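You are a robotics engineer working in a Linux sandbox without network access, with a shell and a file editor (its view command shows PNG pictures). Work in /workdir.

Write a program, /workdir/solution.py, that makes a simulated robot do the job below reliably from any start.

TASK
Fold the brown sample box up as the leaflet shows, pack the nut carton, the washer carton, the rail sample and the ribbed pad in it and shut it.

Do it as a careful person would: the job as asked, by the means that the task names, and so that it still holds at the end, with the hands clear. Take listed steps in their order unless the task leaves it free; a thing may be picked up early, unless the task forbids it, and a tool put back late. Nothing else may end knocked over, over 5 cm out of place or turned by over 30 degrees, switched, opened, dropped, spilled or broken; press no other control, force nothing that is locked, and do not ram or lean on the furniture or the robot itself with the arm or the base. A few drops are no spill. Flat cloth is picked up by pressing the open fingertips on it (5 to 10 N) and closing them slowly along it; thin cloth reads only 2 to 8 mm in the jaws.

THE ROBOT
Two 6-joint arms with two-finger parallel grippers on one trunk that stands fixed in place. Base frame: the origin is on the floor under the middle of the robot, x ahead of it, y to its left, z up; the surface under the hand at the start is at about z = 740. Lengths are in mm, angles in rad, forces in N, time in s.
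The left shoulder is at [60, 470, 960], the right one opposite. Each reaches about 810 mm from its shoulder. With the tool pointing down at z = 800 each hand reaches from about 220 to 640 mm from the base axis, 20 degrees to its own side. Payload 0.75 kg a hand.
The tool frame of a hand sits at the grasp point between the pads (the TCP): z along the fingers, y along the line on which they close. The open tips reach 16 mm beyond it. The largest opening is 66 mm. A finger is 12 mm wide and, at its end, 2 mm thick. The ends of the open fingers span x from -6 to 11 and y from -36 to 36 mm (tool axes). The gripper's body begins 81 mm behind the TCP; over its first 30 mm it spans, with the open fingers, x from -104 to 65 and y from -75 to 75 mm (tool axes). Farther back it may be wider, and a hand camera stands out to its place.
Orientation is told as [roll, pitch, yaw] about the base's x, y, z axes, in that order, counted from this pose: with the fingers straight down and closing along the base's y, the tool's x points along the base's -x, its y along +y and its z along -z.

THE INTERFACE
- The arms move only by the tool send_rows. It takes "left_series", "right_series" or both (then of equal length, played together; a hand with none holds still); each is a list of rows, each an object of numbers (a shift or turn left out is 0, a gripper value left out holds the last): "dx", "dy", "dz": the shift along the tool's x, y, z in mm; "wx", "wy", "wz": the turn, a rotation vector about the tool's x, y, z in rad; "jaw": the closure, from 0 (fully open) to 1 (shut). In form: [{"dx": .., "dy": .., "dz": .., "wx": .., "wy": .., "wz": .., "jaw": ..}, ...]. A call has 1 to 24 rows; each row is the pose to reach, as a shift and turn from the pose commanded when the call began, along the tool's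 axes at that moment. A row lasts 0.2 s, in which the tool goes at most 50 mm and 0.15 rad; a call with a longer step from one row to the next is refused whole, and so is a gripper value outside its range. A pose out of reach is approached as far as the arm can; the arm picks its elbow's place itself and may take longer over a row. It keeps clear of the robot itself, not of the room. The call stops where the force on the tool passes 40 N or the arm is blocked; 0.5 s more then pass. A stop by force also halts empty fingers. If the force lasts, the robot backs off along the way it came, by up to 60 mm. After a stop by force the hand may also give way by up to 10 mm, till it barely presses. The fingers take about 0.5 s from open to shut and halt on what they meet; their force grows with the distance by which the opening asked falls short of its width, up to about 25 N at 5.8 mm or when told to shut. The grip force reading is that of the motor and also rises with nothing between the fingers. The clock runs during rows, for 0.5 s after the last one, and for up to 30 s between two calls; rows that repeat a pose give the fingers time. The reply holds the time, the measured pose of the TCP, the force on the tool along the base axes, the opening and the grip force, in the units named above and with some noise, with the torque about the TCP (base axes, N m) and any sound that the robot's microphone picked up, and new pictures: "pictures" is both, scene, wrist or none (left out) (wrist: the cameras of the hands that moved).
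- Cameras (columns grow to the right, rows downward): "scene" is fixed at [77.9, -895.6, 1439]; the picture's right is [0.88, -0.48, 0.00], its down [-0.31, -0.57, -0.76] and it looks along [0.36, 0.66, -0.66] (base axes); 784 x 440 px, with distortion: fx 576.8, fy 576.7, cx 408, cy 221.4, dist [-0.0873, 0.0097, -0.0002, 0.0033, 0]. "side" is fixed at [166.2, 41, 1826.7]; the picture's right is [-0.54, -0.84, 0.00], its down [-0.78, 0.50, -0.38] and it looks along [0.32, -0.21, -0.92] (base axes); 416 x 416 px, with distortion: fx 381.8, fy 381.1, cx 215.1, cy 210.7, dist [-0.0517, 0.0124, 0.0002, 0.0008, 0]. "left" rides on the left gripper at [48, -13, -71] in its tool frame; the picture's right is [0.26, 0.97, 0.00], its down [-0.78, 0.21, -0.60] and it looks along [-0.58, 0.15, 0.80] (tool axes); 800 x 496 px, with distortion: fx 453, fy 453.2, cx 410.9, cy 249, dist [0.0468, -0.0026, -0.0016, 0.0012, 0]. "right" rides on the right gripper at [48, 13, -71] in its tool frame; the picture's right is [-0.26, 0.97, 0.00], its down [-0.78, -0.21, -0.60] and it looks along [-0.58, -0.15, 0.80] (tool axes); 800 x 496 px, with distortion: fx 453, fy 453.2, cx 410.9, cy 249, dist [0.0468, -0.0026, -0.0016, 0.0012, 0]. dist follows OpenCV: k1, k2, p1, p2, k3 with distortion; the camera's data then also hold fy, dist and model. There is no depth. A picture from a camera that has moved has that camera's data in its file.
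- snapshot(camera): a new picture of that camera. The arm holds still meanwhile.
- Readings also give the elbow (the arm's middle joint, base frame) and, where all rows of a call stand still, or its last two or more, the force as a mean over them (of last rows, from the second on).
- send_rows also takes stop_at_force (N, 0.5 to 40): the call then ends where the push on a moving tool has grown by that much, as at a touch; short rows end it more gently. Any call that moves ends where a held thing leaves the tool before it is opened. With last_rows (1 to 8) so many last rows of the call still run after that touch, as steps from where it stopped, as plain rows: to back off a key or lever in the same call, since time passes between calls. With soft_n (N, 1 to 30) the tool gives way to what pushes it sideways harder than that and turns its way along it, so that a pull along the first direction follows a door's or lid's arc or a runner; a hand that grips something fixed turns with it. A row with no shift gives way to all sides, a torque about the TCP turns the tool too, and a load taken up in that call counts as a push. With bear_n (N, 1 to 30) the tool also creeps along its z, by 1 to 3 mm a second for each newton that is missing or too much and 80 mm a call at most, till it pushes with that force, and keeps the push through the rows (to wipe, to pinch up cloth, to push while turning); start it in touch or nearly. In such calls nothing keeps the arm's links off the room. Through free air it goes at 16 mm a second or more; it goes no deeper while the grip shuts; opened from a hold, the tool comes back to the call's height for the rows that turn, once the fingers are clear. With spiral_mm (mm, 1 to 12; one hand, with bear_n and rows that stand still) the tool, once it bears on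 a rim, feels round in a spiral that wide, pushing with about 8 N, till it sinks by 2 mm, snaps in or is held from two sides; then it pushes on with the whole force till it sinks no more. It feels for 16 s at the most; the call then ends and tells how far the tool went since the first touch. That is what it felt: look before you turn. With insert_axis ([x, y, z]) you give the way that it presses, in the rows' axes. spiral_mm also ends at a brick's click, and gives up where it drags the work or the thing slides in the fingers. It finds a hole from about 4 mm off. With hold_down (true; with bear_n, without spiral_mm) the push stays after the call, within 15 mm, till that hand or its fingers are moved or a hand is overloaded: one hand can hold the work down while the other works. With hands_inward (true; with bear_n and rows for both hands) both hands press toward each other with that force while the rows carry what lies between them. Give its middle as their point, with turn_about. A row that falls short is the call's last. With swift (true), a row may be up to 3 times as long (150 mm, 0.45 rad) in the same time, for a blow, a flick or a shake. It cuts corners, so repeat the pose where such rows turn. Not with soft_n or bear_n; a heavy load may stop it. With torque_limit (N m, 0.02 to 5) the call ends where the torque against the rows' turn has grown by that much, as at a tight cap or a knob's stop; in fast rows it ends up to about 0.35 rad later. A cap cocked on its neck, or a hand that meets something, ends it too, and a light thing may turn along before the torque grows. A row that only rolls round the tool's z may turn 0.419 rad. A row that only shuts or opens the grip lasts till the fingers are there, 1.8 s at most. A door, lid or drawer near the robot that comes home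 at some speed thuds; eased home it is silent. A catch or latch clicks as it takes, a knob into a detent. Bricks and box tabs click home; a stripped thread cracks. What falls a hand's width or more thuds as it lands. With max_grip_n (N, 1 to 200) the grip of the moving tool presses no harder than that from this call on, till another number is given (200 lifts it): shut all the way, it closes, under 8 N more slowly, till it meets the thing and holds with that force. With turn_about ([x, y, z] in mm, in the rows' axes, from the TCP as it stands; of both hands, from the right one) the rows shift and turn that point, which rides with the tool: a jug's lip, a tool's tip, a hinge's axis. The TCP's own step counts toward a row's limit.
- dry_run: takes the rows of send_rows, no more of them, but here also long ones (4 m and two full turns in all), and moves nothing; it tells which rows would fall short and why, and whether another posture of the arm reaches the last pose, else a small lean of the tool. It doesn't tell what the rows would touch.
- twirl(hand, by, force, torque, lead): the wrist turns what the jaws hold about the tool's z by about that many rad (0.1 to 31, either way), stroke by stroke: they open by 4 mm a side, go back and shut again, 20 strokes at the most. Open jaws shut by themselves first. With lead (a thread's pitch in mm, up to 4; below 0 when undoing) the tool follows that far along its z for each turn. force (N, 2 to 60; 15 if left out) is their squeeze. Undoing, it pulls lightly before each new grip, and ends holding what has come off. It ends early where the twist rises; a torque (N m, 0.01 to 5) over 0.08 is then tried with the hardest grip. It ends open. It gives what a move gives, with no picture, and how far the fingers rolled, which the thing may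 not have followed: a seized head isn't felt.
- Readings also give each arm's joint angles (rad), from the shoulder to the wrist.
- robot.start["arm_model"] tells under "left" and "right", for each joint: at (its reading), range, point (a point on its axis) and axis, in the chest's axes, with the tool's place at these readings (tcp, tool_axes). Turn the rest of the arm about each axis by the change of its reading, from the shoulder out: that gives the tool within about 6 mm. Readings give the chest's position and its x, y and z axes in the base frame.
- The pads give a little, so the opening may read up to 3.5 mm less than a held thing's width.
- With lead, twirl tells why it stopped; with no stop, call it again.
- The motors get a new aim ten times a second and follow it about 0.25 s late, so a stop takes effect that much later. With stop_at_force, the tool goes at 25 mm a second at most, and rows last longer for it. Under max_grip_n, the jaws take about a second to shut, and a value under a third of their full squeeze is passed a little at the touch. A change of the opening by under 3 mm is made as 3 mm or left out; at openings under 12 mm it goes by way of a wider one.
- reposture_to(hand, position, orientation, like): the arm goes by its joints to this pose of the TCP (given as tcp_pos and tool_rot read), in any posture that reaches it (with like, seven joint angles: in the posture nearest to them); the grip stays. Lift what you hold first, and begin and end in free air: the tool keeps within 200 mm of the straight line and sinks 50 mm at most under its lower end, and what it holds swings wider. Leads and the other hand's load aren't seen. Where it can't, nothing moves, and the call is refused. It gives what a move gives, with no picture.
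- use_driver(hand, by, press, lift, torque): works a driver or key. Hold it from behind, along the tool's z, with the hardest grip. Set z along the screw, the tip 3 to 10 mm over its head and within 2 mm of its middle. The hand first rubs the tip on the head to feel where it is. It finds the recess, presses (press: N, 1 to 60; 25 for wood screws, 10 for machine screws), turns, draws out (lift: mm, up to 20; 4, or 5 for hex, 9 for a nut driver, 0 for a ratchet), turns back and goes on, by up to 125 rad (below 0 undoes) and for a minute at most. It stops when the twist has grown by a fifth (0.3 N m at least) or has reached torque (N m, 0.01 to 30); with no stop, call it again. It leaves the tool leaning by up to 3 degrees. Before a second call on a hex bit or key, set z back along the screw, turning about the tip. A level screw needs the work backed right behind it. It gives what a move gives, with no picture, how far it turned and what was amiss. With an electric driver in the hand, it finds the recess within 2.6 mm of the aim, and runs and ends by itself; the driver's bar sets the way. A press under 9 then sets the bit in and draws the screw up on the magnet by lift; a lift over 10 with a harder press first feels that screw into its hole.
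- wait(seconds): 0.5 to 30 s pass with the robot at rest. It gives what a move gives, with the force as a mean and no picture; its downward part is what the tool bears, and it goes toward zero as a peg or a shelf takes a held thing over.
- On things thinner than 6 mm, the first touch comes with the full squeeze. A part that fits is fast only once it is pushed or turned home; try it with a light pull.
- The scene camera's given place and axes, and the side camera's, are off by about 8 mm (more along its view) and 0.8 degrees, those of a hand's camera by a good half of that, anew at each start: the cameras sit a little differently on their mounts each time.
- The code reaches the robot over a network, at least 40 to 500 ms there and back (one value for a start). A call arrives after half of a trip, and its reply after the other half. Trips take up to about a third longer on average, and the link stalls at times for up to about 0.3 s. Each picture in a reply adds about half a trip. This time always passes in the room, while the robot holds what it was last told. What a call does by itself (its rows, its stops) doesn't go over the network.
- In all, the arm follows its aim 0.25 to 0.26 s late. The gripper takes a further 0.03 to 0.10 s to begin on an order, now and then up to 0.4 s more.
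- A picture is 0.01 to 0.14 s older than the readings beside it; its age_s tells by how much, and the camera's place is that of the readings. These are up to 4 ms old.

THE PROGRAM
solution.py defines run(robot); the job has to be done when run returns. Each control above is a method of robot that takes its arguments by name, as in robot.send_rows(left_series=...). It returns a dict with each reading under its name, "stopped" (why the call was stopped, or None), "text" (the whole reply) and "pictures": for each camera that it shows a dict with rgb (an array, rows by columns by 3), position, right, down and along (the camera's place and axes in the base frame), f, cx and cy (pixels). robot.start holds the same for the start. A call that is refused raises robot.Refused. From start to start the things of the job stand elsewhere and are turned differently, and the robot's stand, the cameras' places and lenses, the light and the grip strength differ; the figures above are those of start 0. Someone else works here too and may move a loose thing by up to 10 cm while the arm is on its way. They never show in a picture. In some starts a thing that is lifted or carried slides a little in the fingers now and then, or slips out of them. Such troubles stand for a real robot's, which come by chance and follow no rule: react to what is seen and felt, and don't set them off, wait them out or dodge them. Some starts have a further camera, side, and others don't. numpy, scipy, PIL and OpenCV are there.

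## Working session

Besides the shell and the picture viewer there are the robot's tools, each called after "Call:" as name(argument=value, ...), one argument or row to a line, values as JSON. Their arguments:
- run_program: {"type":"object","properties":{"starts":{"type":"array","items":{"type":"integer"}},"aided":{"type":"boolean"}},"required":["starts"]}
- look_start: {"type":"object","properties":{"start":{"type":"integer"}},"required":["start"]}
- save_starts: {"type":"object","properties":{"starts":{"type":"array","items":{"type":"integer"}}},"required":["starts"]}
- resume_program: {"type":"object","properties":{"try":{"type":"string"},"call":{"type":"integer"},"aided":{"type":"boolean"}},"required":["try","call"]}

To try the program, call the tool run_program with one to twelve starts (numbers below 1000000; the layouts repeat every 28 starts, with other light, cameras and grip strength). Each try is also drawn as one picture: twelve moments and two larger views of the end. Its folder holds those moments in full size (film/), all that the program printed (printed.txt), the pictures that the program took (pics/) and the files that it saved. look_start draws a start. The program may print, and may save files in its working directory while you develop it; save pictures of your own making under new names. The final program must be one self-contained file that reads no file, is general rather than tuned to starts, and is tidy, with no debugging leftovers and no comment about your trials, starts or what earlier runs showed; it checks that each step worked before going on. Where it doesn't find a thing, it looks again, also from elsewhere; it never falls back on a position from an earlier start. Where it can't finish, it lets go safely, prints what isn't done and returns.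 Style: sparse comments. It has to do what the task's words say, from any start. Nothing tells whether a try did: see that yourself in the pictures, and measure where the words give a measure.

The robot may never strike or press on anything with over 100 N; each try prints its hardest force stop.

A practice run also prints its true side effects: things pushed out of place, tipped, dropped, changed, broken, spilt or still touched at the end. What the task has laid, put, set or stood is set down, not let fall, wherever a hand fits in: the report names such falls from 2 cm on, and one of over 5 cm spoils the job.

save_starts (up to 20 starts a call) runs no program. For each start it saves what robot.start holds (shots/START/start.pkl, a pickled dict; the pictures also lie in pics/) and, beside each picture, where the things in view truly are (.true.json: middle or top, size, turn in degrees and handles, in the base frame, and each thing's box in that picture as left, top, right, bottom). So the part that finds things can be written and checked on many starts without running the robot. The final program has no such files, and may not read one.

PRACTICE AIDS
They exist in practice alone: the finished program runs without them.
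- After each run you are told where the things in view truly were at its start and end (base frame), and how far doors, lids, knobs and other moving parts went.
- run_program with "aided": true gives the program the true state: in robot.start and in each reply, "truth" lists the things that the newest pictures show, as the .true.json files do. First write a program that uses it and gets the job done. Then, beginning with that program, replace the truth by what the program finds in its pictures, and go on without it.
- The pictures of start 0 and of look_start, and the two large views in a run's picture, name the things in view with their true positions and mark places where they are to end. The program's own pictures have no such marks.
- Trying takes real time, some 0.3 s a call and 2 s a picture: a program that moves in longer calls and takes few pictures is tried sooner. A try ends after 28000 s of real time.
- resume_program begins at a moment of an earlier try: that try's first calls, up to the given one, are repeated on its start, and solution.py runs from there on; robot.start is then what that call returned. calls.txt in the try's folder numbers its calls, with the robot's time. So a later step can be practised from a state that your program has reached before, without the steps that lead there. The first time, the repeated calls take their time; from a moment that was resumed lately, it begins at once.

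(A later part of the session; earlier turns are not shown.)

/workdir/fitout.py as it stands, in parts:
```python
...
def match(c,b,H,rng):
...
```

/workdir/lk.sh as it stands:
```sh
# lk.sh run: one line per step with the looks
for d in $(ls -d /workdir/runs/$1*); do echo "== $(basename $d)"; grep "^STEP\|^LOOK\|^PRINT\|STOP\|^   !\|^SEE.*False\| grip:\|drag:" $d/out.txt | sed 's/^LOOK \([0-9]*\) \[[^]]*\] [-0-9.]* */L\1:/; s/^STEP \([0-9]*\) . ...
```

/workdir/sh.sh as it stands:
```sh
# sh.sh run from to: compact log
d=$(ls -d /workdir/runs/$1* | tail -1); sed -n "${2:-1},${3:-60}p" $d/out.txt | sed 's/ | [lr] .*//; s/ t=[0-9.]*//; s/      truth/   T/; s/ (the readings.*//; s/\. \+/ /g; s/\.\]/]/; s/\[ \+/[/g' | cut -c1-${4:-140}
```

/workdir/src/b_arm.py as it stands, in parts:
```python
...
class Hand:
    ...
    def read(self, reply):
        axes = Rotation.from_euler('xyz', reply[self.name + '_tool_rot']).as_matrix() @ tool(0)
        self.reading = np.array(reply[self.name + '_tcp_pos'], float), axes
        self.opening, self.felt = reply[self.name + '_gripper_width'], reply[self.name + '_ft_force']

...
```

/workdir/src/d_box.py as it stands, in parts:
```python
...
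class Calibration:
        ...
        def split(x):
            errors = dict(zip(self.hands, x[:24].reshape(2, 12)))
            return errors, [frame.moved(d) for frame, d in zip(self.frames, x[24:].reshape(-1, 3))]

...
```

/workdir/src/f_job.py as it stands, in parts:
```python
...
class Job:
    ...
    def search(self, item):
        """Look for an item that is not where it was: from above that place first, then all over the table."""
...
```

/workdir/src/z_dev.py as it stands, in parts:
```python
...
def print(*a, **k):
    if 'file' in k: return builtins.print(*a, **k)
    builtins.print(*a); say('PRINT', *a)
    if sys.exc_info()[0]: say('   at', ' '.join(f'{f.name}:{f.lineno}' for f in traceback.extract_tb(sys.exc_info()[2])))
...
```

Call:
run_program(
  starts=[220,221,222,223,224,225,226,227],
  aided=true,
)

```text
start 220: the program ran to its end; ended at 914 s after 402 calls; force stops 0; side effects: none; picture: runs/069_start220/film.png
truly, at the start (base frame, mm): brown sample box middle [402.0, -45.0, 741.0], turned -8.0 degrees; nut carton middle [432.0, 356.0, 749.0], turned 172.0 degrees; brown sample box inside top [402.0, -43.0, 743.0], turned -8.0 degrees; washer carton middle [293.0, 285.0, 749.0], turned -59.0 degrees; rail sample middle [441.0, -330.0, 750.0], turned -111.0 degrees; ribbed pad middle [659.0, -319.0, 749.0], turned 154.0 degrees; brown sample box left lid wing middle [319.0, 168.0, 741.0], turned to 0.0 degrees (shut 90.0, open 0.0); brown sample box left back ear middle [296.0, 71.0, 741.0], turned to 0.0 degrees (shut 90.0, open 0.0); brown sample box left front ear middle [268.0, -130.0, 741.0], turned to -0.0 degrees (shut 90.0, open 0.0); brown sample box front wall middle [388.0, -145.0, 741.0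], turned to -0.0 degrees (shut 90.0, open 0.0); brown sample box wall top middle [384.0, -172.0, 741.0], turned to -0.0 degrees (shut 90.0, open 0.0); brown sample box lid middle [428.0, 150.0, 741.0], turned to 0.0 degrees (shut 90.0, open 0.0); brown sample box inner wall middle [381.0, -198.0, 741.0], turned to 0.0 degrees (shut 90.0, open 0.0); brown sample box back wall middle [415.0, 55.0, 741.0], turned to -0.0 degrees (shut 90.0, open 0.0); brown sample box left side middle [282.0, -28.0, 741.0], turned to 0.0 degrees (shut 90.0, open 0.0); brown sample box lid flap middle [440.0, 240.0, 741.0], turned to 0.0 degrees (shut 90.0, open 0.0)
truly, at the end (base frame, mm): brown sample box middle [407.0, -47.0, 741.0], turned -8.0 degrees; nut carton middle [457.0, -38.0, 752.0], turned 85.0 degrees; brown sample box inside top [407.0, -45.0, 743.0], turned -8.0 degrees; washer carton middle [368.0, -14.0, 752.0], turned 82.0 degrees; rail sample middle [413.0, -30.0, 753.0], turned -97.0 degrees; ribbed pad middle [359.0, -79.0, 752.0], turned 172.0 degrees; brown sample box wall top middle [397.0, -120.0, 790.0], turned to 80.6 degrees (shut 90.0, open 0.0); brown sample box front wall middle [396.0, -123.0, 766.0], turned to 89.5 degrees (shut 90.0, open 0.0); brown sample box inner wall middle [397.0, -116.0, 767.0], turned to 98.4 degrees (shut 90.0, open 0.0); brown sample box lid flap middle [398.0, -112.0, 765.0], turned to 87.0 degrees (shut 90.0, open 0.0); brown sample box left front ear middle [330.0, -111.0, 766.0], turned to 89.6 degrees (shut 90.0, open 0.0); brown sample box right front ear middle [464.0, -129.0, 766.0], turned to 89.6 degrees (shut 90.0, open 0.0); brown sample box back wall middle [417.0, 29.0, 766.0], turned to 89.0 degrees (shut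 90.0, open 0.0); brown sample box lid middle [408.0, -41.0, 787.0], turned to 93.0 degrees (shut 90.0, open 0.0); brown sample box right back ear middle [486.0, 16.0, 766.0], turned to 89.5 degrees (shut 90.0, open 0.0); brown sample box left back ear middle [348.0, 35.0, 766.0], turned to 89.5 degrees (shut 90.0, open 0.0)
truly, parts that move: brown sample box left lid wing turns from 90 (shut) to 0 (open) degrees: 0 at the start, 0 to 158.4 on the way, 93.9 at the end; brown sample box left back ear turns from 90 (shut) to 0 (open) degrees: 0 at the start, -27.5 to 150.7 on the way, 89.5 at the end; brown sample box left front ear turns from 90 (shut) to 0 (open) degrees: -0 at the start, -27.5 to 149.6 on the way, 89.6 at the end; brown sample box front wall turns from 90 (shut) to 0 (open) degrees: -0 at the start, -0 to 90.8 on the way, 89.5 at the end; brown sample box wall top turns from 90 (shut) to 0 (open) degrees: -0 at the start, -0 to 99 on the way, 80.6 at the end; brown sample box lid turns from 90 (shut) to 0 (open) degrees: 0 at the start, -0.1 to 93 on the way, 93 at the end; brown sample box inner wall turns from 90 (shut) to 0 (open) degrees: 0 at the start, 0 to 108.6 on the way, 98.4 at the end; brown sample box back wall turns from 90 (shut) to 0 (open) degrees: -0 at the start, -0.2 to 90.5 on the way, 89 at the end
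done 914.2

start 221: the program ran to its end; ended at 953 s after 461 calls; force stops 1, the hardest at 40 N; side effects: none; picture: runs/069_start221/film.png
truly, at the start (base frame, mm): brown sample box middle [452.0, 12.0, 741.0], turned -16.0 degrees; nut carton middle [569.0, 337.0, 749.0], turned -22.0 degrees; brown sample box inside top [453.0, 13.0, 743.0], turned -16.0 degrees; washer carton middle [329.0, 337.0, 749.0], turned -29.0 degrees; rail sample middle [564.0, -271.0, 750.0], turned 149.0 degrees; ribbed pad middle [464.0, -322.0, 749.0], turned 116.0 degrees; brown sample box left lid wing middle [401.0, 234.0, 741.0], turned to 0.0 degrees (shut 90.0, open 0.0); brown sample box left back ear middle [364.0, 141.0, 741.0], turned to 0.0 degrees (shut 90.0, open 0.0); brown sample box lid middle [506.0, 200.0, 741.0], turned to 0.0 degrees (shut 90.0, open 0.0); brown sample box back wall middle [480.0, 109.0, 741.0], turned to -0.0 degrees (shut 90.0, open 0.0); brown sample box lid flap middle [531.0, 288.0, 741.0], turned to 0.0 degrees (shut 90.0, open 0.0); brown sample box left side middle [336.0, 45.0, 741.0], turned to 0.0 degrees (shut 90.0, open 0.0); brown sample box left front ear middle [308.0, -54.0, 741.0], turned to -0.0 degrees (shut 90.0, open 0.0); brown sample box inner wall middle [410.0, -137.0, 741.0], turned to 0.0 degrees (shut 90.0, open 0.0); brown sample box wall top middle [417.0, -112.0, 741.0], turned to -0.0 degrees (shut 90.0, open 0.0); brown sample box front wall middle [425.0, -85.0, 741.0], turned to -0.0 degrees (shut 90.0, open 0.0)
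truly, at the end (base frame, mm): brown sample box middle [408.0, -53.0, 741.0], turned -12.0 degrees; washer carton middle [369.0, -15.0, 752.0], turned -102.0 degrees; rail sample middle [412.0, -36.0, 753.0], turned -102.0 degrees; ribbed pad middle [357.0, -82.0, 752.0], turned 168.0 degrees; brown sample box wall top middle [393.0, -125.0, 790.0], turned to 80.4 degrees (shut 90.0, open 0.0); brown sample box front wall middle [393.0, -128.0, 766.0], turned to 89.5 degrees (shut 90.0, open 0.0); brown sample box inner wall middle [394.0, -121.0, 767.0], turned to 98.6 degrees (shut 90.0, open 0.0); brown sample box lid flap middle [395.0, -118.0, 766.0], turned to 88.1 degrees (shut 90.0, open 0.0); brown sample box left front ear middle [327.0, -111.0, 766.0], turned to 89.6 degrees (shut 90.0, open 0.0); brown sample box right front ear middle [459.0, -139.0, 766.0], turned to 89.6 degrees (shut 90.0, open 0.0); brown sample box back wall middle [423.0, 22.0, 766.0], turned to 89.4 degrees (shut 90.0, open 0.0); brown sample box lid middle [409.0, -48.0, 788.0], turned to 92.0 degrees (shut 90.0, open 0.0); brown sample box left back ear middle [354.0, 33.0, 766.0], turned to 89.5 degrees (shut 90.0, open 0.0); brown sample box right back ear middle [491.0, 5.0, 766.0], turned to 89.5 degrees (shut 90.0, open 0.0); brown sample box left lid wing middle [319.0, -32.0, 769.0], turned to 92.0 degrees (shut 90.0, open 0.0); brown sample box left side middle [313.0, -34.0, 766.0], turned to 89.3 degrees (shut 90.0, open 0.0)
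truly, parts that move: brown sample box left lid wing turns from 90 (shut) to 0 (open) degrees: 0 at the start, 0 to 155.5 on the way, 92 at the end; brown sample box left back ear turns from 90 (shut) to 0 (open) degrees: 0 at the start, -20.7 to 149.5 on the way, 89.5 at the end; brown sample box lid turns from 90 (shut) to 0 (open) degrees: 0 at the start, -0.2 to 92 on the way, 92 at the end; brown sample box back wall turns from 90 (shut) to 0 (open) degrees: -0 at the start, -0.1 to 90.5 on the way, 89.4 at the end; brown sample box lid flap turns from 90 (shut) to 0 (open) degrees: 0 at the start, 0 to 115 on the way, 88.1 at the end; brown sample box left side turns from 90 (shut) to 0 (open) degrees: 0 at the start, 0 to 143.5 on the way, 89.3 at the end; brown sample box left front ear turns from 90 (shut) to 0 (open) degrees: -0 at the start, -20.7 to 150.8 on the way, 89.6 at the end; brown sample box inner wall turns from 90 (shut) to 0 (open) degrees: 0 at the start, 0 to 107.9 on the way, 98.6 at the end
roll the front wall over: stopped in row 4 (right hand): the force on the tool passed its limit at 40 N (the readings are from after the stop); the commanded pose is now the measured one
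done 952.8

start 222: the program ran to its end; ended at 888 s after 384 calls; force stops 0; side effects: none; picture: runs/069_start222/film.png
truly, at the start (base frame, mm): brown sample box middle [415.0, -32.0, 741.0], turned 31.0 degrees; nut carton middle [579.0, 363.0, 749.0], turned -64.0 degrees; brown sample box inside top [414.0, -31.0, 743.0], turned 31.0 degrees; washer carton middle [410.0, 302.0, 749.0], turned -70.0 degrees; rail sample middle [505.0, -317.0, 750.0], turned 157.0 degrees; ribbed pad middle [516.0, -414.0, 749.0], turned 125.0 degrees; brown sample box lid middle [312.0, 135.0, 741.0], turned to -0.0 degrees (shut 90.0, open 0.0); brown sample box back wall middle [362.0, 54.0, 741.0], turned to -0.0 degrees (shut 90.0, open 0.0); brown sample box right lid wing middle [405.0, 195.0, 741.0], turned to 0.0 degrees (shut 90.0, open 0.0); brown sample box lid flap middle [265.0, 213.0, 741.0], turned to 0.0 degrees (shut 90.0, open 0.0); brown sample box left lid wing middle [217.0, 80.0, 741.0], turned to 0.0 degrees (shut 90.0, open 0.0); brown sample box right back ear middle [465.0, 116.0, 741.0], turned to 0.0 degrees (shut 90.0, open 0.0); brown sample box left back ear middle [260.0, -10.0, 741.0], turned to 0.0 degrees (shut 90.0, open 0.0); brown sample box right side middle [518.0, 31.0, 741.0], turned to 0.0 degrees (shut 90.0, open 0.0); brown sample box left side middle [312.0, -95.0, 741.0], turned to 0.0 degrees (shut 90.0, open 0.0); brown sample box left front ear middle [366.0, -183.0, 741.0], turned to -0.0 degrees (shut 90.0, open 0.0)
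truly, at the end (base frame, mm): brown sample box middle [405.0, -54.0, 741.0], turned -7.0 degrees; nut carton middle [453.0, -42.0, 752.0], turned -95.0 degrees; brown sample box inside top [406.0, -53.0, 743.0], turned -7.0 degrees; washer carton middle [365.0, -19.0, 752.0], turned -97.0 degrees; rail sample middle [408.0, -34.0, 753.0], turned -97.0 degrees; ribbed pad middle [356.0, -85.0, 752.0], turned 173.0 degrees; brown sample box wall top middle [396.0, -127.0, 790.0], turned to 81.1 degrees (shut 90.0, open 0.0); brown sample box front wall middle [396.0, -131.0, 766.0], turned to 89.5 degrees (shut 90.0, open 0.0); brown sample box inner wall middle [397.0, -124.0, 767.0], turned to 98.0 degrees (shut 90.0, open 0.0); brown sample box lid flap middle [397.0, -119.0, 765.0], turned to 86.1 degrees (shut 90.0, open 0.0); brown sample box left front ear middle [329.0, -119.0, 766.0], turned to 89.6 degrees (shut 90.0, open 0.0); brown sample box right front ear middle [463.0, -136.0, 766.0], turned to 89.6 degrees (shut 90.0, open 0.0); brown sample box back wall middle [415.0, 22.0, 766.0], turned to 88.2 degrees (shut 90.0, open 0.0); brown sample box lid middle [406.0, -48.0, 787.0], turned to 93.8 degrees (shut 90.0, open 0.0); brown sample box right back ear middle [484.0, 9.0, 766.0], turned to 91.0 degrees (shut 90.0, open 0.0); brown sample box left back ear middle [345.0, 27.0, 766.0], turned to 89.5 degrees (shut 90.0, open 0.0)
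truly, parts that move: brown sample box lid turns from 90 (shut) to 0 (open) degrees: -0 at the start, -0.1 to 93.8 on the way, 93.8 at the end; brown sample box back wall turns from 90 (shut) to 0 (open) degrees: -0 at the start, -0.2 to 90.5 on the way, 88.2 at the end; brown sample box right lid wing turns from 90 (shut) to 0 (open) degrees: 0 at the start, 0 to 161.1 on the way, 95.2 at the end; brown sample box lid flap turns from 90 (shut) to 0 (open) degrees: 0 at the start, 0 to 118.7 on the way, 86.1 at the end; brown sample box left lid wing turns from 90 (shut) to 0 (open) degrees: 0 at the start, 0 to 165.9 on the way, 98.5 at the end; brown sample box right back ear turns from 90 (shut) to 0 (open) degrees: 0 at the start, -16.9 to 153.6 on the way, 91 at the end; brown sample box left back ear turns from 90 (shut) to 0 (open) degrees: 0 at the start, -24.1 to 152.3 on the way, 89.5 at the end; brown sample box right side turns from 90 (shut) to 0 (open) degrees: 0 at the start, 0 to 142.2 on the way, 89.6 at the end
done 887.7

start 223: the program ran to its end; ended at 830 s after 367 calls; force stops 0; side effects: none; picture: runs/069_start223/film.png
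truly, at the start (base frame, mm): brown sample box middle [404.0, -105.0, 741.0], turned -26.0 degrees; nut carton middle [320.0, 334.0, 749.0], turned -102.0 degrees; brown sample box inside top [404.0, -104.0, 743.0], turned -26.0 degrees; washer carton middle [530.0, 357.0, 749.0], turned 155.0 degrees; rail sample middle [360.0, -376.0, 750.0], turned -162.0 degrees; ribbed pad middle [613.0, -315.0, 749.0], turned -175.0 degrees; brown sample box left lid wing middle [392.0, 122.0, 741.0], turned to 0.0 degrees (shut 90.0, open 0.0); brown sample box left back ear middle [339.0, 38.0, 741.0], turned to 0.0 degrees (shut 90.0, open 0.0); brown sample box front wall middle [359.0, -196.0, 741.0], turned to -0.0 degrees (shut 90.0, open 0.0); brown sample box left front ear middle [250.0, -144.0, 741.0], turned to -0.0 degrees (shut 90.0, open 0.0); brown sample box wall top middle [347.0, -220.0, 741.0], turned to -0.0 degrees (shut 90.0, open 0.0); brown sample box inner wall middle [336.0, -244.0, 741.0], turned to 0.0 degrees (shut 90.0, open 0.0); brown sample box left side middle [295.0, -52.0, 741.0], turned to 0.0 degrees (shut 90.0, open 0.0); brown sample box lid middle [490.0, 71.0, 741.0], turned to 0.0 degrees (shut 90.0, open 0.0); brown sample box back wall middle [448.0, -15.0, 741.0], turned to -0.0 degrees (shut 90.0, open 0.0); brown sample box lid flap middle [530.0, 153.0, 741.0], turned to 0.0 degrees (shut 90.0, open 0.0)
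truly, at the end (base frame, mm): brown sample box middle [410.0, -51.0, 741.0], turned -11.0 degrees; nut carton middle [462.0, -45.0, 752.0], turned -98.0 degrees; brown sample box inside top [410.0, -50.0, 743.0], turned -11.0 degrees; washer carton middle [372.0, -13.0, 752.0], turned 79.0 degrees; rail sample middle [413.0, -32.0, 753.0], turned -101.0 degrees; ribbed pad middle [357.0, -77.0, 752.0], turned -101.0 degrees; brown sample box wall top middle [395.0, -123.0, 790.0], turned to 80.9 degrees (shut 90.0, open 0.0); brown sample box front wall middle [395.0, -127.0, 766.0], turned to 89.5 degrees (shut 90.0, open 0.0); brown sample box inner wall middle [396.0, -120.0, 767.0], turned to 98.2 degrees (shut 90.0, open 0.0); brown sample box lid flap middle [397.0, -116.0, 765.0], turned to 87.3 degrees (shut 90.0, open 0.0); brown sample box left front ear middle [329.0, -110.0, 766.0], turned to 89.6 degrees (shut 90.0, open 0.0); brown sample box back wall middle [425.0, 24.0, 766.0], turned to 89.2 degrees (shut 90.0, open 0.0); brown sample box lid middle [411.0, -46.0, 787.0], turned to 92.8 degrees (shut 90.0, open 0.0); brown sample box left back ear middle [356.0, 34.0, 766.0], turned to 89.5 degrees (shut 90.0, open 0.0); brown sample box right back ear middle [493.0, 6.0, 766.0], turned to 91.7 degrees (shut 90.0, open 0.0); brown sample box left lid wing middle [322.0, -30.0, 769.0], turned to 94.3 degrees (shut 90.0, open 0.0)
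truly, parts that move: brown sample box left lid wing turns from 90 (shut) to 0 (open) degrees: 0 at the start, 0 to 159.2 on the way, 94.3 at the end; brown sample box left back ear turns from 90 (shut) to 0 (open) degrees: 0 at the start, -25.2 to 150.6 on the way, 89.5 at the end; brown sample box front wall turns from 90 (shut) to 0 (open) degrees: -0 at the start, -0 to 90.9 on the way, 89.5 at the end; brown sample box left front ear turns from 90 (shut) to 0 (open) degrees: -0 at the start, -25.3 to 150.6 on the way, 89.6 at the end; brown sample box wall top turns from 90 (shut) to 0 (open) degrees: -0 at the start, -0.1 to 99.4 on the way, 80.9 at the end; brown sample box inner wall turns from 90 (shut) to 0 (open) degrees: 0 at the start, 0 to 109.9 on the way, 98.2 at the end; brown sample box left side turns from 90 (shut) to 0 (open) degrees: 0 at the start, 0 to 145.2 on the way, 89.3 at the end; brown sample box lid turns from 90 (shut) to 0 (open) degrees: 0 at the start, -0.1 to 92.8 on the way, 92.8 at the end
done 829.6

start 224: the program ran to its end; ended at 951 s after 437 calls; force stops 0; side effects: none; picture: runs/069_start224/film.png
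truly, at the start (base frame, mm): brown sample box middle [525.0, -217.0, 741.0], turned 9.0 degrees; nut carton middle [461.0, 194.0, 749.0], turned -152.0 degrees; brown sample box inside top [525.0, -215.0, 743.0], turned 9.0 degrees; washer carton middle [630.0, 160.0, 749.0], turned -177.0 degrees; rail sample middle [594.0, -459.0, 750.0], turned -110.0 degrees; ribbed pad middle [308.0, -489.0, 749.0], turned 8.0 degrees; brown sample box left front ear middle [421.0, -336.0, 741.0], turned to -0.0 degrees (shut 90.0, open 0.0); brown sample box inner wall middle [548.0, -370.0, 741.0], turned to 0.0 degrees (shut 90.0, open 0.0); brown sample box left lid wing middle [386.0, -36.0, 741.0], turned to 0.0 degrees (shut 90.0, open 0.0); brown sample box wall top middle [544.0, -343.0, 741.0], turned to -0.0 degrees (shut 90.0, open 0.0); brown sample box front wall middle [540.0, -316.0, 741.0], turned to -0.0 degrees (shut 90.0, open 0.0); brown sample box lid flap middle [482.0, 68.0, 741.0], turned to 0.0 degrees (shut 90.0, open 0.0); brown sample box left side middle [406.0, -235.0, 741.0], turned to 0.0 degrees (shut 90.0, open 0.0); brown sample box lid middle [496.0, -23.0, 741.0], turned to 0.0 degrees (shut 90.0, open 0.0); brown sample box left back ear middle [391.0, -135.0, 741.0], turned to 0.0 degrees (shut 90.0, open 0.0); brown sample box right front ear middle [659.0, -300.0, 741.0], turned to -0.0 degrees (shut 90.0, open 0.0)
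truly, at the end (base frame, mm): brown sample box middle [418.0, -42.0, 741.0], turned -9.0 degrees; nut carton middle [466.0, -33.0, 752.0], turned 83.0 degrees; brown sample box inside top [419.0, -40.0, 743.0], turned -9.0 degrees; washer carton middle [379.0, -3.0, 752.0], turned 81.0 degrees; rail sample middle [423.0, -27.0, 753.0], turned -99.0 degrees; ribbed pad middle [370.0, -74.0, 752.0], turned 171.0 degrees; brown sample box wall top middle [406.0, -114.0, 790.0], turned to 80.2 degrees (shut 90.0, open 0.0); brown sample box front wall middle [406.0, -117.0, 766.0], turned to 89.5 degrees (shut 90.0, open 0.0); brown sample box inner wall middle [407.0, -110.0, 767.0], turned to 98.8 degrees (shut 90.0, open 0.0); brown sample box lid flap middle [408.0, -106.0, 763.0], turned to 84.7 degrees (shut 90.0, open 0.0); brown sample box left front ear middle [340.0, -103.0, 766.0], turned to 89.6 degrees (shut 90.0, open 0.0); brown sample box right front ear middle [473.0, -125.0, 766.0], turned to 89.6 degrees (shut 90.0, open 0.0); post cap middle [520.0, 395.0, 750.0], turned -90.0 degrees; brown sample box lid middle [420.0, -35.0, 786.0], turned to 95.0 degrees (shut 90.0, open 0.0); brown sample box back wall middle [431.0, 35.0, 766.0], turned to 87.6 degrees (shut 90.0, open 0.0); locking pin middle [418.0, 405.0, 755.0], turned -90.0 degrees
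truly, parts that move: brown sample box left front ear turns from 90 (shut) to 0 (open) degrees: -0 at the start, -29 to 151.4 on the way, 89.6 at the end; brown sample box inner wall turns from 90 (shut) to 0 (open) degrees: 0 at the start, -0.1 to 109.6 on the way, 98.8 at the end; brown sample box left lid wing turns from 90 (shut) to 0 (open) degrees: 0 at the start, 0 to 158.7 on the way, 93.7 at the end; brown sample box wall top turns from 90 (shut) to 0 (open) degrees: -0 at the start, -0.1 to 99.1 on the way, 80.2 at the end; brown sample box front wall turns from 90 (shut) to 0 (open) degrees: -0 at the start, -0.1 to 91.3 on the way, 89.5 at the end; brown sample box lid flap turns from 90 (shut) to 0 (open) degrees: 0 at the start, 0 to 114.5 on the way, 84.7 at the end; brown sample box left side turns from 90 (shut) to 0 (open) degrees: 0 at the start, 0 to 147 on the way, 89.7 at the end; brown sample box lid turns from 90 (shut) to 0 (open) degrees: 0 at the start, -0.3 to 95 on the way, 95 at the end
done 951.2

start 225: the program ran to its end; ended at 1049 s after 440 calls; force stops 0; side effects: none; picture: runs/069_start225/film.png
truly, at the start (base frame, mm): brown sample box middle [460.0, -121.0, 741.0], turned 16.0 degrees; nut carton middle [544.0, 323.0, 749.0], turned 15.0 degrees; brown sample box inside top [459.0, -120.0, 743.0], turned 16.0 degrees; washer carton middle [658.0, 238.0, 749.0], turned 27.0 degrees; rail sample middle [714.0, -398.0, 750.0], turned 98.0 degrees; ribbed pad middle [451.0, -405.0, 749.0], turned 95.0 degrees; brown sample box left side middle [344.0, -155.0, 741.0], turned to 0.0 degrees (shut 90.0, open 0.0); brown sample box left front ear middle [373.0, -254.0, 741.0], turned to -0.0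 degrees (shut 90.0, open 0.0); brown sample box lid middle [405.0, 67.0, 741.0], turned to 0.0 degrees (shut 90.0, open 0.0); brown sample box left lid wing middle [298.0, 39.0, 741.0], turned to 0.0 degrees (shut 90.0, open 0.0); brown sample box lid flap middle [379.0, 154.0, 741.0], turned to 0.0 degrees (shut 90.0, open 0.0); brown sample box front wall middle [488.0, -218.0, 741.0], turned to -0.0 degrees (shut 90.0, open 0.0); brown sample box wall top middle [496.0, -244.0, 741.0], turned to -0.0 degrees (shut 90.0, open 0.0); brown sample box back wall middle [431.0, -25.0, 741.0], turned to -0.0 degrees (shut 90.0, open 0.0); brown sample box left back ear middle [316.0, -59.0, 741.0], turned to 0.0 degrees (shut 90.0, open 0.0); brown sample box inner wall middle [504.0, -270.0, 741.0], turned to 0.0 degrees (shut 90.0, open 0.0)
truly, at the end (base frame, mm): brown sample box middle [410.0, -40.0, 741.0], turned -8.0 degrees; nut carton middle [457.0, -31.0, 752.0], turned -96.0 degrees; brown sample box inside top [410.0, -39.0, 743.0], turned -8.0 degrees; washer carton middle [367.0, -7.0, 752.0], turned -98.0 degrees; rail sample middle [411.0, -21.0, 753.0], turned -97.0 degrees; brown sample box wall top middle [400.0, -113.0, 790.0], turned to 79.9 degrees (shut 90.0, open 0.0); brown sample box front wall middle [399.0, -116.0, 766.0], turned to 89.5 degrees (shut 90.0, open 0.0); brown sample box inner wall middle [400.0, -109.0, 767.0], turned to 99.1 degrees (shut 90.0, open 0.0); brown sample box lid flap middle [401.0, -106.0, 765.0], turned to 87.0 degrees (shut 90.0, open 0.0); brown sample box left front ear middle [333.0, -104.0, 766.0], turned to 89.6 degrees (shut 90.0, open 0.0); brown sample box right front ear middle [467.0, -122.0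, 766.0], turned to 89.6 degrees (shut 90.0, open 0.0); brown sample box back wall middle [420.0, 36.0, 766.0], turned to 89.0 degrees (shut 90.0, open 0.0); brown sample box lid middle [411.0, -35.0, 787.0], turned to 93.0 degrees (shut 90.0, open 0.0); brown sample box left back ear middle [351.0, 42.0, 766.0], turned to 89.5 degrees (shut 90.0, open 0.0); brown sample box right back ear middle [489.0, 23.0, 766.0], turned to 89.5 degrees (shut 90.0, open 0.0); brown sample box left lid wing middle [321.0, -25.0, 769.0], turned to 94.5 degrees (shut 90.0, open 0.0)
truly, parts that move: brown sample box left side turns from 90 (shut) to 0 (open) degrees: 0 at the start, 0 to 144.5 on the way, 88.7 at the end; brown sample box left front ear turns from 90 (shut) to 0 (open) degrees: -0 at the start, -23.5 to 150.4 on the way, 89.6 at the end; brown sample box lid turns from 90 (shut) to 0 (open) degrees: 0 at the start, -0.1 to 93 on the way, 93 at the end; brown sample box left lid wing turns from 90 (shut) to 0 (open) degrees: 0 at the start, 0 to 159.3 on the way, 94.5 at the end; brown sample box lid flap turns from 90 (shut) to 0 (open) degrees: 0 at the start, 0 to 115.8 on the way, 87 at the end; brown sample box front wall turns from 90 (shut) to 0 (open) degrees: -0 at the start, -0.1 to 90.8 on the way, 89.5 at the end; brown sample box wall top turns from 90 (shut) to 0 (open) degrees: -0 at the start, -0.7 to 98.9 on the way, 79.9 at the end; brown sample box back wall turns from 90 (shut) to 0 (open) degrees: -0 at the start, -0.1 to 90.5 on the way, 89 at the end
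done 1048.2

start 226: the program ran to its end; ended at 1078 s after 415 calls; force stops 0; side effects: none; picture: runs/069_start226/film.png
truly, at the start (base frame, mm): brown sample box middle [441.0, -92.0, 741.0], turned 28.0 degrees; nut carton middle [297.0, 236.0, 749.0], turned -78.0 degrees; brown sample box inside top [440.0, -91.0, 743.0], turned 28.0 degrees; washer carton middle [601.0, 251.0, 749.0], turned 160.0 degrees; rail sample middle [302.0, -297.0, 750.0], turned 138.0 degrees; ribbed pad middle [562.0, -405.0, 749.0], turned -59.0 degrees; brown sample box left front ear middle [383.0, -239.0, 741.0], turned to -0.0 degrees (shut 90.0, open 0.0); brown sample box front wall middle [488.0, -181.0, 741.0], turned to -0.0 degrees (shut 90.0, open 0.0); brown sample box wall top middle [501.0, -205.0, 741.0], turned to -0.0 degrees (shut 90.0, open 0.0); brown sample box lid middle [348.0, 81.0, 741.0], turned to 0.0 degrees (shut 90.0, open 0.0); brown sample box inner wall middle [514.0, -229.0, 741.0], turned to 0.0 degrees (shut 90.0, open 0.0); brown sample box left side middle [334.0, -149.0, 741.0], turned to 0.0 degrees (shut 90.0, open 0.0); brown sample box back wall middle [393.0, -3.0, 741.0], turned to -0.0 degrees (shut 90.0, open 0.0); brown sample box lid flap middle [305.0, 161.0, 741.0], turned to 0.0 degrees (shut 90.0, open 0.0); brown sample box left lid wing middle [249.0, 31.0, 741.0], turned to 0.0 degrees (shut 90.0, open 0.0); brown sample box right lid wing middle [444.0, 136.0, 741.0], turned to 0.0 degrees (shut 90.0, open 0.0)
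truly, at the end (base frame, mm): brown sample box middle [403.0, -52.0, 741.0], turned -8.0 degrees; nut carton middle [448.0, -43.0, 752.0], turned -95.0 degrees; brown sample box inside top [403.0, -50.0, 743.0], turned -8.0 degrees; washer carton middle [361.0, -19.0, 752.0], turned 83.0 degrees; rail sample middle [407.0, -32.0, 753.0], turned -98.0 degrees; ribbed pad middle [355.0, -84.0, 752.0], turned -8.0 degrees; brown sample box wall top middle [392.0, -124.0, 790.0], turned to 80.0 degrees (shut 90.0, open 0.0); brown sample box front wall middle [392.0, -128.0, 766.0], turned to 89.5 degrees (shut 90.0, open 0.0); brown sample box inner wall middle [393.0, -121.0, 767.0], turned to 99.2 degrees (shut 90.0, open 0.0); brown sample box lid flap middle [393.0, -116.0, 765.0], turned to 85.1 degrees (shut 90.0, open 0.0); brown sample box left front ear middle [325.0, -115.0, 766.0], turned to 89.6 degrees (shut 90.0, open 0.0); brown sample box right front ear middle [459.0, -134.0, 766.0], turned to 89.6 degrees (shut 90.0, open 0.0); brown sample box back wall middle [414.0, 25.0, 766.0], turned to 87.5 degrees (shut 90.0, open 0.0); brown sample box lid middle [404.0, -45.0, 787.0], turned to 94.4 degrees (shut 90.0, open 0.0); brown sample box left back ear middle [344.0, 31.0, 766.0], turned to 89.5 degrees (shut 90.0, open 0.0); brown sample box right back ear middle [482.0, 11.0, 766.0], turned to 89.6 degrees (shut 90.0, open 0.0)
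truly, parts that move: brown sample box left front ear turns from 90 (shut) to 0 (open) degrees: -0 at the start, -28.5 to 150.6 on the way, 89.6 at the end; brown sample box front wall turns from 90 (shut) to 0 (open) degrees: -0 at the start, -0 to 90.8 on the way, 89.5 at the end; brown sample box wall top turns from 90 (shut) to 0 (open) degrees: -0 at the start, -0.1 to 99.3 on the way, 80 at the end; brown sample box lid turns from 90 (shut) to 0 (open) degrees: 0 at the start, -0.1 to 94.4 on the way, 94.4 at the end; brown sample box inner wall turns from 90 (shut) to 0 (open) degrees: 0 at the start, 0 to 110 on the way, 99.2 at the end; brown sample box left side turns from 90 (shut) to 0 (open) degrees: 0 at the start, 0 to 146.8 on the way, 89.1 at the end; brown sample box back wall turns from 90 (shut) to 0 (open) degrees: -0 at the start, -0.2 to 90.5 on the way, 87.5 at the end; brown sample box lid flap turns from 90 (shut) to 0 (open) degrees: 0 at the start, 0 to 111.4 on the way, 85.1 at the end
done 1076.7

start 227: the program ran to its end; ended at 864 s after 355 calls; force stops 0; side effects: none; picture: runs/069_start227/film.png
truly, at the start (base frame, mm): brown sample box middle [390.0, -62.0, 741.0], turned 6.0 degrees; nut carton middle [319.0, 375.0, 749.0], turned 110.0 degrees; brown sample box inside top [389.0, -60.0, 743.0], turned 6.0 degrees; washer carton middle [584.0, 323.0, 749.0], turned -28.0 degrees; rail sample middle [486.0, -370.0, 750.0], turned 75.0 degrees; ribbed pad middle [588.0, -308.0, 749.0], turned -89.0 degrees; brown sample box inner wall middle [406.0, -216.0, 741.0], turned to 0.0 degrees (shut 90.0, open 0.0); brown sample box wall top middle [403.0, -189.0, 741.0], turned to -0.0 degrees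 (shut 90.0, open 0.0); brown sample box front wall middle [400.0, -162.0, 741.0], turned to -0.0 degrees (shut 90.0, open 0.0); brown sample box left front ear middle [281.0, -177.0, 741.0], turned to -0.0 degrees (shut 90.0, open 0.0); brown sample box right front ear middle [520.0, -151.0, 741.0], turned to -0.0 degrees (shut 90.0, open 0.0); brown sample box left side middle [270.0, -75.0, 741.0], turned to 0.0 degrees (shut 90.0, open 0.0); brown sample box right side middle [510.0, -49.0, 741.0], turned to 0.0 degrees (shut 90.0, open 0.0); brown sample box left lid wing middle [259.0, 125.0, 741.0], turned to 0.0 degrees (shut 90.0, open 0.0); brown sample box left back ear middle [259.0, 25.0, 741.0], turned to 0.0 degrees (shut 90.0, open 0.0); brown sample box lid middle [369.0, 133.0, 741.0], turned to 0.0 degrees (shut 90.0, open 0.0)
truly, at the end (base frame, mm): brown sample box middle [407.0, -59.0, 741.0], turned -8.0 degrees; brown sample box inside top [407.0, -57.0, 743.0], turned -8.0 degrees; washer carton middle [366.0, -24.0, 752.0], turned -97.0 degrees; rail sample middle [410.0, -38.0, 753.0], turned 82.0 degrees; ribbed pad middle [359.0, -89.0, 752.0], turned -8.0 degrees; brown sample box wall top middle [397.0, -131.0, 790.0], turned to 81.5 degrees (shut 90.0, open 0.0); brown sample box front wall middle [396.0, -135.0, 766.0], turned to 89.5 degrees (shut 90.0, open 0.0); brown sample box inner wall middle [397.0, -128.0, 767.0], turned to 97.5 degrees (shut 90.0, open 0.0); brown sample box lid flap middle [398.0, -123.0, 765.0], turned to 85.3 degrees (shut 90.0, open 0.0); brown sample box left front ear middle [330.0, -122.0, 766.0], turned to 89.6 degrees (shut 90.0, open 0.0); brown sample box right front ear middle [463.0, -140.0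, 766.0], turned to 89.6 degrees (shut 90.0, open 0.0); brown sample box back wall middle [417.0, 18.0, 766.0], turned to 87.6 degrees (shut 90.0, open 0.0); brown sample box lid middle [408.0, -52.0, 787.0], turned to 94.5 degrees (shut 90.0, open 0.0); brown sample box left back ear middle [348.0, 24.0, 766.0], turned to 89.4 degrees (shut 90.0, open 0.0); brown sample box right back ear middle [486.0, 5.0, 766.0], turned to 89.7 degrees (shut 90.0, open 0.0); brown sample box left lid wing middle [317.0, -42.0, 769.0], turned to 94.0 degrees (shut 90.0, open 0.0)
truly, parts that move: brown sample box inner wall turns from 90 (shut) to 0 (open) degrees: 0 at the start, -0.1 to 109.9 on the way, 97.5 at the end; brown sample box wall top turns from 90 (shut) to 0 (open) degrees: -0 at the start, -0 to 98.9 on the way, 81.5 at the end; brown sample box front wall turns from 90 (shut) to 0 (open) degrees: -0 at the start, -0 to 90.9 on the way, 89.5 at the end; brown sample box left front ear turns from 90 (shut) to 0 (open) degrees: -0 at the start, -27.9 to 149.2 on the way, 89.6 at the end; brown sample box right front ear turns from 90 (shut) to 0 (open) degrees: -0 at the start, -14.8 to 142.9 on the way, 89.6 at the end; brown sample box left side turns from 90 (shut) to 0 (open) degrees: 0 at the start, 0 to 146.5 on the way, 89.6 at the end; brown sample box right side turns from 90 (shut) to 0 (open) degrees: 0 at the start, 0 to 141.6 on the way, 89.6 at the end; brown sample box left lid wing turns from 90 (shut) to 0 (open) degrees: 0 at the start, 0 to 158.9 on the way, 94 at the end
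done 863.1
```

```bash
cd /workdir && sh lk.sh 069 330 | grep -v "^S0\|^S1 \|^$" | grep "==\|^S4\|PRINT\|^S[235].*L[0-9]*:.*L[0-9]*:.*L[0-9]*:.*L[0-9]*:.*L[0-9]*:.*L[0-9]*:.*L[0-9]*:.*L[0-9]*:" | cut -c1-300; n=$(grep -n STOP runs/069_start221/out.txt | head -1 | cut -d: -f1); sh sh.sh 069_start221 $((n-22)) $((n+12)) 150
```

```text
== 069_start220
S4 L188:fw=0/0? top=1/0? L196:fw=0/0? top=15/12? L206:fw=52/52? top=66/57? in=0/8 heard: click, click L220:fw=89/90? 
S11 L377: L402:bw=89/89? lid=92/93? PRINT done 914.2 
== 069_start221
S4 L214:fw=0/0? top=0/0? L222:fw=0/0? top=14/13? L232:fw=59/50? top=64/57? in=0/9 STOP stopped in row 4 (right hand): the force on the tool passed its limit at 40 N PRINT roll the fw over: stopped in row 4 (right hand): the force on the tool passed its li L253:fw=56/52? top=64/57? in=0/9 STOP stoppe
S11 L436: L461:bw=90/89? lid=90/92? PRINT done 952.8 
== 069_start222
S4 L170:fw=0/0? top=1/0? L178:fw=0/0? top=17/12? L188:fw=54/52? top=65/57? in=0/8 heard: click, click L202:fw=90/90? 
S11 L359: L384:bw=89/88? lid=94/94? PRINT done 887.7 
== 069_start223
S4 L138:fw=0/0? top=0/-0? L146:fw=0/0? top=15/14? L156:fw=56/52? top=70/57? in=0/11 heard: click, click L178:fw=89/90? 
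S11 L342: L367:bw=90/89? lid=92/93? PRINT done 829.6 
== 069_start224
S4 L190:fw=0/0? top=0/0? L198:fw=0/0? top=10/10? L206:fw=0/0? top=14/13? L216:fw=63/51? top=65/57? in=0/12 heard: click, click L234:fw=91/90? 
S11 L412: L437:bw=88/88? lid=94/95? PRINT done 951.2 
== 069_start225
S4 L196:fw=0/0? top=0/0? L204:fw=0/1? top=1/-1? L212:fw=0/0? top=20/17? L222:fw=52/52? top=61/57? in=0/7 STOP stopped in row 3 (right hand): the held thing left the tool; the commanded pose is heard: click, click L249:fw=89/90? 
S5 L257: L265:wing1=40/38? L272:wing1=94/92? L280:wing-1=1/0? L289:wing-1=41/40? L296:wing-1=97/95? L304:flap=41/43? L310:flap=57/58? 
S11 L415: L440:bw=90/89? lid=92/93? PRINT done 1048.2 
== 069_start226
S4 L182:fw=0/0? top=1/-0? L190:fw=0/0? top=14/12? L200:fw=52/52? top=68/58? in=0/11 STOP stopped in row 3 (right hand): the held thing left the tool; the commanded pose is STOP stopped in row 3 (right hand): the held thing left the tool; the commanded pose is heard: click, click L228:fw=90/90? 
S11 L390: L415:bw=88/88? lid=94/94? PRINT done 1076.7 
== 069_start227
S4 L138:fw=0/0? top=1/0? L146:fw=0/0? top=14/13? L156:fw=52/52? top=68/57? in=0/10 heard: click, click L174:fw=89/90? 
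S11 L330: L355:bw=88/88? lid=94/94? PRINT done 863.1 
LOOK 222 [411.2 -42.5] -9.3 front wall=0/0? wall top=14/13?
#223 raise_front:1446 r [-0 -188 13] lag [-2.9  2.3  1.5] w66.1
#224 touch:930 r [0 -186 1] lag [-1.5  1.2 -0.1] w65.8
#225 raise_front:1448 r [-0 -163 4] lag [-1.2  0.3 -1.1] w66.1
   T inner wall=7, wall top=24, front wall=78, right front ear=88
#226 raise_front:1450 r [-0 -78 74] lag [-1.9 -0.2  0.1] w66.1
   T inner wall=12, wall top=38, front wall=91, left front ear=96, right front ear=94
#227 raise_front:1451 r [-0 -60 66] lag [-6.4  4.9  2.1] w65.8
   T inner wall=18, wall top=98, front wall=88, right front ear=90, left front ear=90, right side=90, left side=90
#228 raise_front:1455 r [0 -57 41] lag [-2.5  1.1  2.7] w65.1
   T inner wall=20
   T inner wall=9, wall top=57, front wall=50, right side=85, left side=86, right front ear=84
#230 raise_front:1458 r [-0 -160 70] lag [-0.4  0.4 -0 ] w66.1
#231 look:1003 r [-0 -210 150] lag [-0.5  0.4 -0.3] w66.1
LOOK 232 [411.1 -48.6] -9.0 front wall=59/50? wall top=64/57? inner wall=0/9
#233 roll_front:1465 r [-0 -135 26] lag [-1.4  0.2  1.1] w66.1
   T front wall=84, right front ear=89
#234 roll_front:1467 r [0 -80 42] lag [-2.9  4.8  5.6] w65.8
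   T wall top=55, front wall=89, right front ear=94
#235 roll_front:1471 r [-0 -79 39] lag [-1.6  8.1 10 ] w44.8
   T right front ear=96, left front ear=95
#236 roll_front:1471 r [-0 -79 30] lag [2.2 10.5 19.5] w44.8
   STOP stopped in row 4 (right hand): the force on the tool passed its limit at 40 N
   T wall top=64, front wall=92, right front ear=112, left front ear=111, right side=83, left side=83
#237 roll_front:1471 r [2 -67 48] lag [0 0 0.] w42.0
PRINT roll the front wall over: stopped in row 4 (right hand): the force on the tool passed its limit at 40 N
   at attempt:1627 fold_front:1506 roll_front:1471 move:917 wrapper:1693 move:286
   T box [409, -45, 741] -10/0, right front ear=109, left front ear=109
   T right front ear=106, left front ear=105
#239 bear_down:926 l [417 -11 5] lag [-0.1 -0.2  0 ] w19.9
#240 let_go:1614 r [406 -96 55] lag [0.4 -0.2  0 ] w42.3
   T wall top=57, front wall=52, right front ear=84, left front ear=89
#241 let_go:1618 r [402 -114 112] lag [0.5 -0.4  0.7] w42.0
#242 rise:922 r [402 -114 131] lag [0.2  0.2 -0.2] w42.0
   T box [409, -46, 741] -9/0
```

```bash
cd /workdir && n=$(grep -n "^LOOK 253" runs/069_start221/out.txt | cut -d: -f1); sh sh.sh 069_start221 $n $((n+32)) 120; grep "^CAL" -A2 runs/069_start221/out.txt | cut -c1-150; for d in runs/064* runs/067* runs/069*; do echo "$(basename $d | cut -c10-) $(grep 'roll_front' $d/out.txt | grep -v '   at' | sed -n '2,6p' | sed 's/ | .*//; s/.*lag \[ *//; s/\]//; s/  */ /g' | tr '\n' '|')"; done
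```

```text
LOOK 253 [412.3 -44.6] -9.1 front wall=56/52? wall top=64/57? inner wall=0/9
#254 roll_front:1465 r [-0 -135 26] lag [-1.3 -1 -1.3] w65.8
   T front wall=84, right front ear=88
#255 roll_front:1467 r [0 -80 42] lag [-1.4  0.9 -0.4] w66.1
#256 roll_front:1471 r [-0 -79 39] lag [-0.1  1.2 -0.1] w46.5
   T wall top=78, inner wall=14, front wall=87, right front ear=93, left front ear=93, right side=87, left side=86
#257 roll_front:1471 r [-0 -79 30] lag [0.2 1.4 1.2] w43.8
   T wall top=98, inner wall=20, front wall=89, right side=90, left side=90
#258 roll_front:1471 r [-0 -79 21] lag [0.4 3 2.2] w40.6
   T inner wall=39, right front ear=91, left front ear=91
#259 roll_front:1471 r [-0 -79 13] lag [1 3.9 3.2] w36.0
   STOP stopped in row 2 (right hand): the held thing left the tool; the commanded pose is now the measured 
   T inner wall=49
   T right front ear=90
#261 latch_front:1477 r [-0 -79 9] lag [1.1 3.5 3 ] w32.5
   T box [408, -45, 742] -10/0, inner wall=108, wall top=72, left front ear=90, right side=89
#262 latch_front:1479 r [-0 -73 16] lag [-1.3  2.2 -1.2] w8.4
#263 latch_front:1482 r [-0 -73 16] lag [-1.4  2.2 -0.9] w8.8
   T box [408, -45, 741] -10/0, inner wall=104, wall top=76
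#264 latch_front:1483 r [-0 -74 11] lag [-1.5  3 2.8] w9.1
   T inner wall=101
#265 latch_front:1477 r [-0 -79 9] lag [-0.1 -0.5 -0 ] w17.1
   T box [407, -46, 742] -11/0, wall top=79
#266 latch_front:1479 r [-0 -73 16] lag [-2.3  1.7 -2.3] w8.4
#267 latch_front:1482 r [-0 -73 16] lag [-2.3  1.7 -2.5] w9.1
   ! heard: click, click
   T box [407, -46, 741] -11/0
#268 latch_front:1483 r [-0 -74 11] lag [-2.5  2.6  2.1] w9.4
   T inner wall=99
#269 latch_front:1486 r [-0 -74 11] lag [-1.2  1.4 -0.4] w30.4
#270 rise:922 r [401 -118 95] lag [-0.4  1.8  1.1] w30.4
#271 look:1003 r [-20 -160 210] lag [-0.9 -0.5  1.3] w63.3
LOOK 272 [411.1 -41.3] -10.4 front wall=90/90?
CAL box [455.9  14.1] -15.7 1 sightings 10 mounts 9
    left [0.017, -0.003, 0.012, -0.059, -0.024, 0.04] [ 0.6 -0.5 -2.8] [-0.1 -0.4 -0.1]
    right [-0.002, 0.012, -0.017, 0.02, -0.003, -0.021] [-1.9 -0.8  7. ] [-0.3 -0.1  0.2]
156 -2.7 1.4 0.4 w66.0|-0.8 1. -0.1 w46.1|0.3 0.1 0.1 w43.0|0.4 1.5 2. w40.1|0.4 3.2 2.5 w35.3|
157 -3. 1.6 0.1 w65.9|-1.4 1.6 -0.1 w46.6|-0.9 1.3 -0.7 w43.6|0. 4. 3. w39.2|-0.4 4.5 2.3 w34.9|
161 -1.9 1.5 0.8 w65.9|-0.4 1. 0.8 w46.7|0. 1.7 0.9 w43.5|0.6 3.1 2.4 w40.5|1.4 3.8 4.2 w34.8|
162 -1.2 1.3 0.6 w66.0|0.3 0.9 0.8 w46.0|0.6 0.9 0.2 w45.8|1.5 0.7 2. w38.5|1.1 1.5 1.3 w36.5|
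163 -2.5 2.1 1.7 w65.8|-1.2 1.2 1.3 w46.7|-0.2 1.6 1.4 w43.5|1.2 4.1 5.6 w40.6|-0.4 5.6 3.8 w36.5|
164 -0.1 0.7 1.4 w66.0|0.3 1.3 1.7 w45.9|0.6 1.3 1.1 w42.9|1. 3.8 3. w40.2|1.3 4.9 3.4 w34.8|
167 -2.1 1.9 0.1 w65.9|-1. 1. 1.1 w46.2|-0.2 0.7 0.1 w43.3|0.2 0.8 1.7 w38.1|1.2 2.6 1.2 w36.3|
201 1.3 0.4 0.7 w65.8|0.9 0.5 0.1 w46.2|1.4 -0.2 -0.3 w43.3|2.3 3.1 3.5 w40.7|1.3 4.2 2. w35.2|
203 -1.7 2. 0.9 w65.9|-0.3 1.5 0.9 w45.8|0.7 1.3 0.3 w45.8|1.1 2.4 2.7 w40.1|1.2 3.1 2.8 w34.8|
220 -2.2 1.5 0.5 w66.0|-1.2 1.6 0.2 w46.3|-0.3 1.1 0.4 w43.4|0.1 3. 2.8 w40.3|1.4 2.7 3.1 w34.8|
221 -2.9 4.8 5.6 w65.8|-1.6 8.1 10. w44.8|2.2 10.5 19.5 w44.8|0. 0. 0. w42.0|-1.3 -1. -1.3 w65.8|
222 -2.2 0.9 0.4 w66.0|-1.3 0.7 0.3 w46.2|-0.8 0.4 -0.4 w43.2|-0.3 1.5 2.4 w38.5|0.3 2.1 2.6 w35.5|
223 -2.2 2.1 0.9 w66.1|-1.2 2.4 0.3 w46.4|-1. 2.5 0.5 w43.5|-0.7 4.5 2.3 w40.6|-0.6 5.3 3.4 w36.5|
224 -0.1 -1.3 -1.8 w65.5|0.3 0. -0.7 w45.6|0.1 0. -0.9 w45.6|1.4 2.8 1.8 w39.4|0.6 3. 1.5 w36.7|
225 -2.6 0.3 -0. w66.1|-0.6 -1.1 -0.3 w45.9|-0.5 -0.6 -0.2 w45.6|0.3 1.2 2.2 w40.3|1.3 1.1 2.5 w35.6|
226 -2.4 0.2 0.8 w65.9|-0.8 -0.7 0.3 w46.4|-0.6 -0.5 -0.5 w43.7|0.5 0.2 1.3 w41.3|2.1 0.5 2.4 w35.5|
227 -1.1 1.8 0.6 w66.1|0.3 0.5 -0.3 w45.8|0.6 0.1 0.3 w45.8|1.1 2. 2.2 w41.8|1. 3.4 3.9 w35.4|
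```

```bash
cd /workdir && cat > t26.py <<'EOF'
import glob,re,sys,numpy as np
for pre in sys.argv[1:]:
  o=[]
  for d in sorted(glob.glob('/workdir/runs/'+pre+'*')):
    try: L=open(d+'/out.txt').read().split('\n')
    except Exception: continue
    box=None; prev=None; raised=False
    for l in L:
        m=re.search(r'box \[(-?\d+), (-?\d+)',l)
        if m and 'truth' in l: box=np.array([int(m[1]),int(m[2])])
        if 'raise_front' in l: raised=True
        m=re.match(r'LOOK \d+ \[ *(\S+) +(\S+) *\] (\S+) (front wall=(\S+)\?)?',l)
        if m:
            cur=(np.array([float(m[1]),float(m[2])]),box,float(m[3]))
            if raised:
                o.append(f"{d[-3:]} est {(cur[0]-prev[0]).round().astype(int)} {cur[2]-prev[2]:.1f} true {cur[1]-prev[1]} fw {m[5]}"); break
            prev=cur
  for k in range(0,len(o),2): print(' | '.join(o[k:k+2]))
EOF
python3 t26.py 061 064 067 069
```

```text
149 est [ 0 -3] 0.3 true [0 1] fw 62/52 | 150 est [ 1 -3] 0.1 true [0 0] fw 55/52
152 est [0 2] 0.1 true [0 0] fw 49/49 | 153 est [0 0] 0.0 true [0 1] fw 51/49
154 est [ 1 -4] 0.2 true [1 0] fw 62/51 | 155 est [ 2 -3] 0.6 true [0 0] fw 64/51
156 est [0 0] -0.1 true [0 0] fw 50/50 | 157 est [ 0 -3] 0.2 true [0 0] fw 58/52
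161 est [ 2 -2] 0.4 true [0 0] fw 63/52 | 162 est [1 1] 0.1 true [0 0] fw 51/51
163 est [ 1 -5] 0.4 true [0 0] fw 64/50 | 164 est [ 0 -4] 0.3 true [0 1] fw 58/51
167 est [0 1] 0.0 true [0 0] fw 51/52
201 est [ 0 -6] 0.0 true [0 0] fw 56/49 | 203 est [ 0 -1] 0.0 true [0 0] fw 53/52
220 est [0 0] 0.1 true [0 1] fw 52/52 | 221 est [ 0 -6] 0.3 true [0 0] fw 59/50
222 est [ 0 -1] -0.1 true [1 0] fw 54/52 | 223 est [ 1 -2] 0.2 true [0 0] fw 56/52
224 est [ 0 -4] 0.1 true [0 0] fw 63/51 | 225 est [0 1] -0.1 true [0 0] fw 52/52
226 est [0 1] 0.2 true [0 0] fw 52/52 | 227 est [ 0 -1] 0.0 true [0 0] fw 52/52
```

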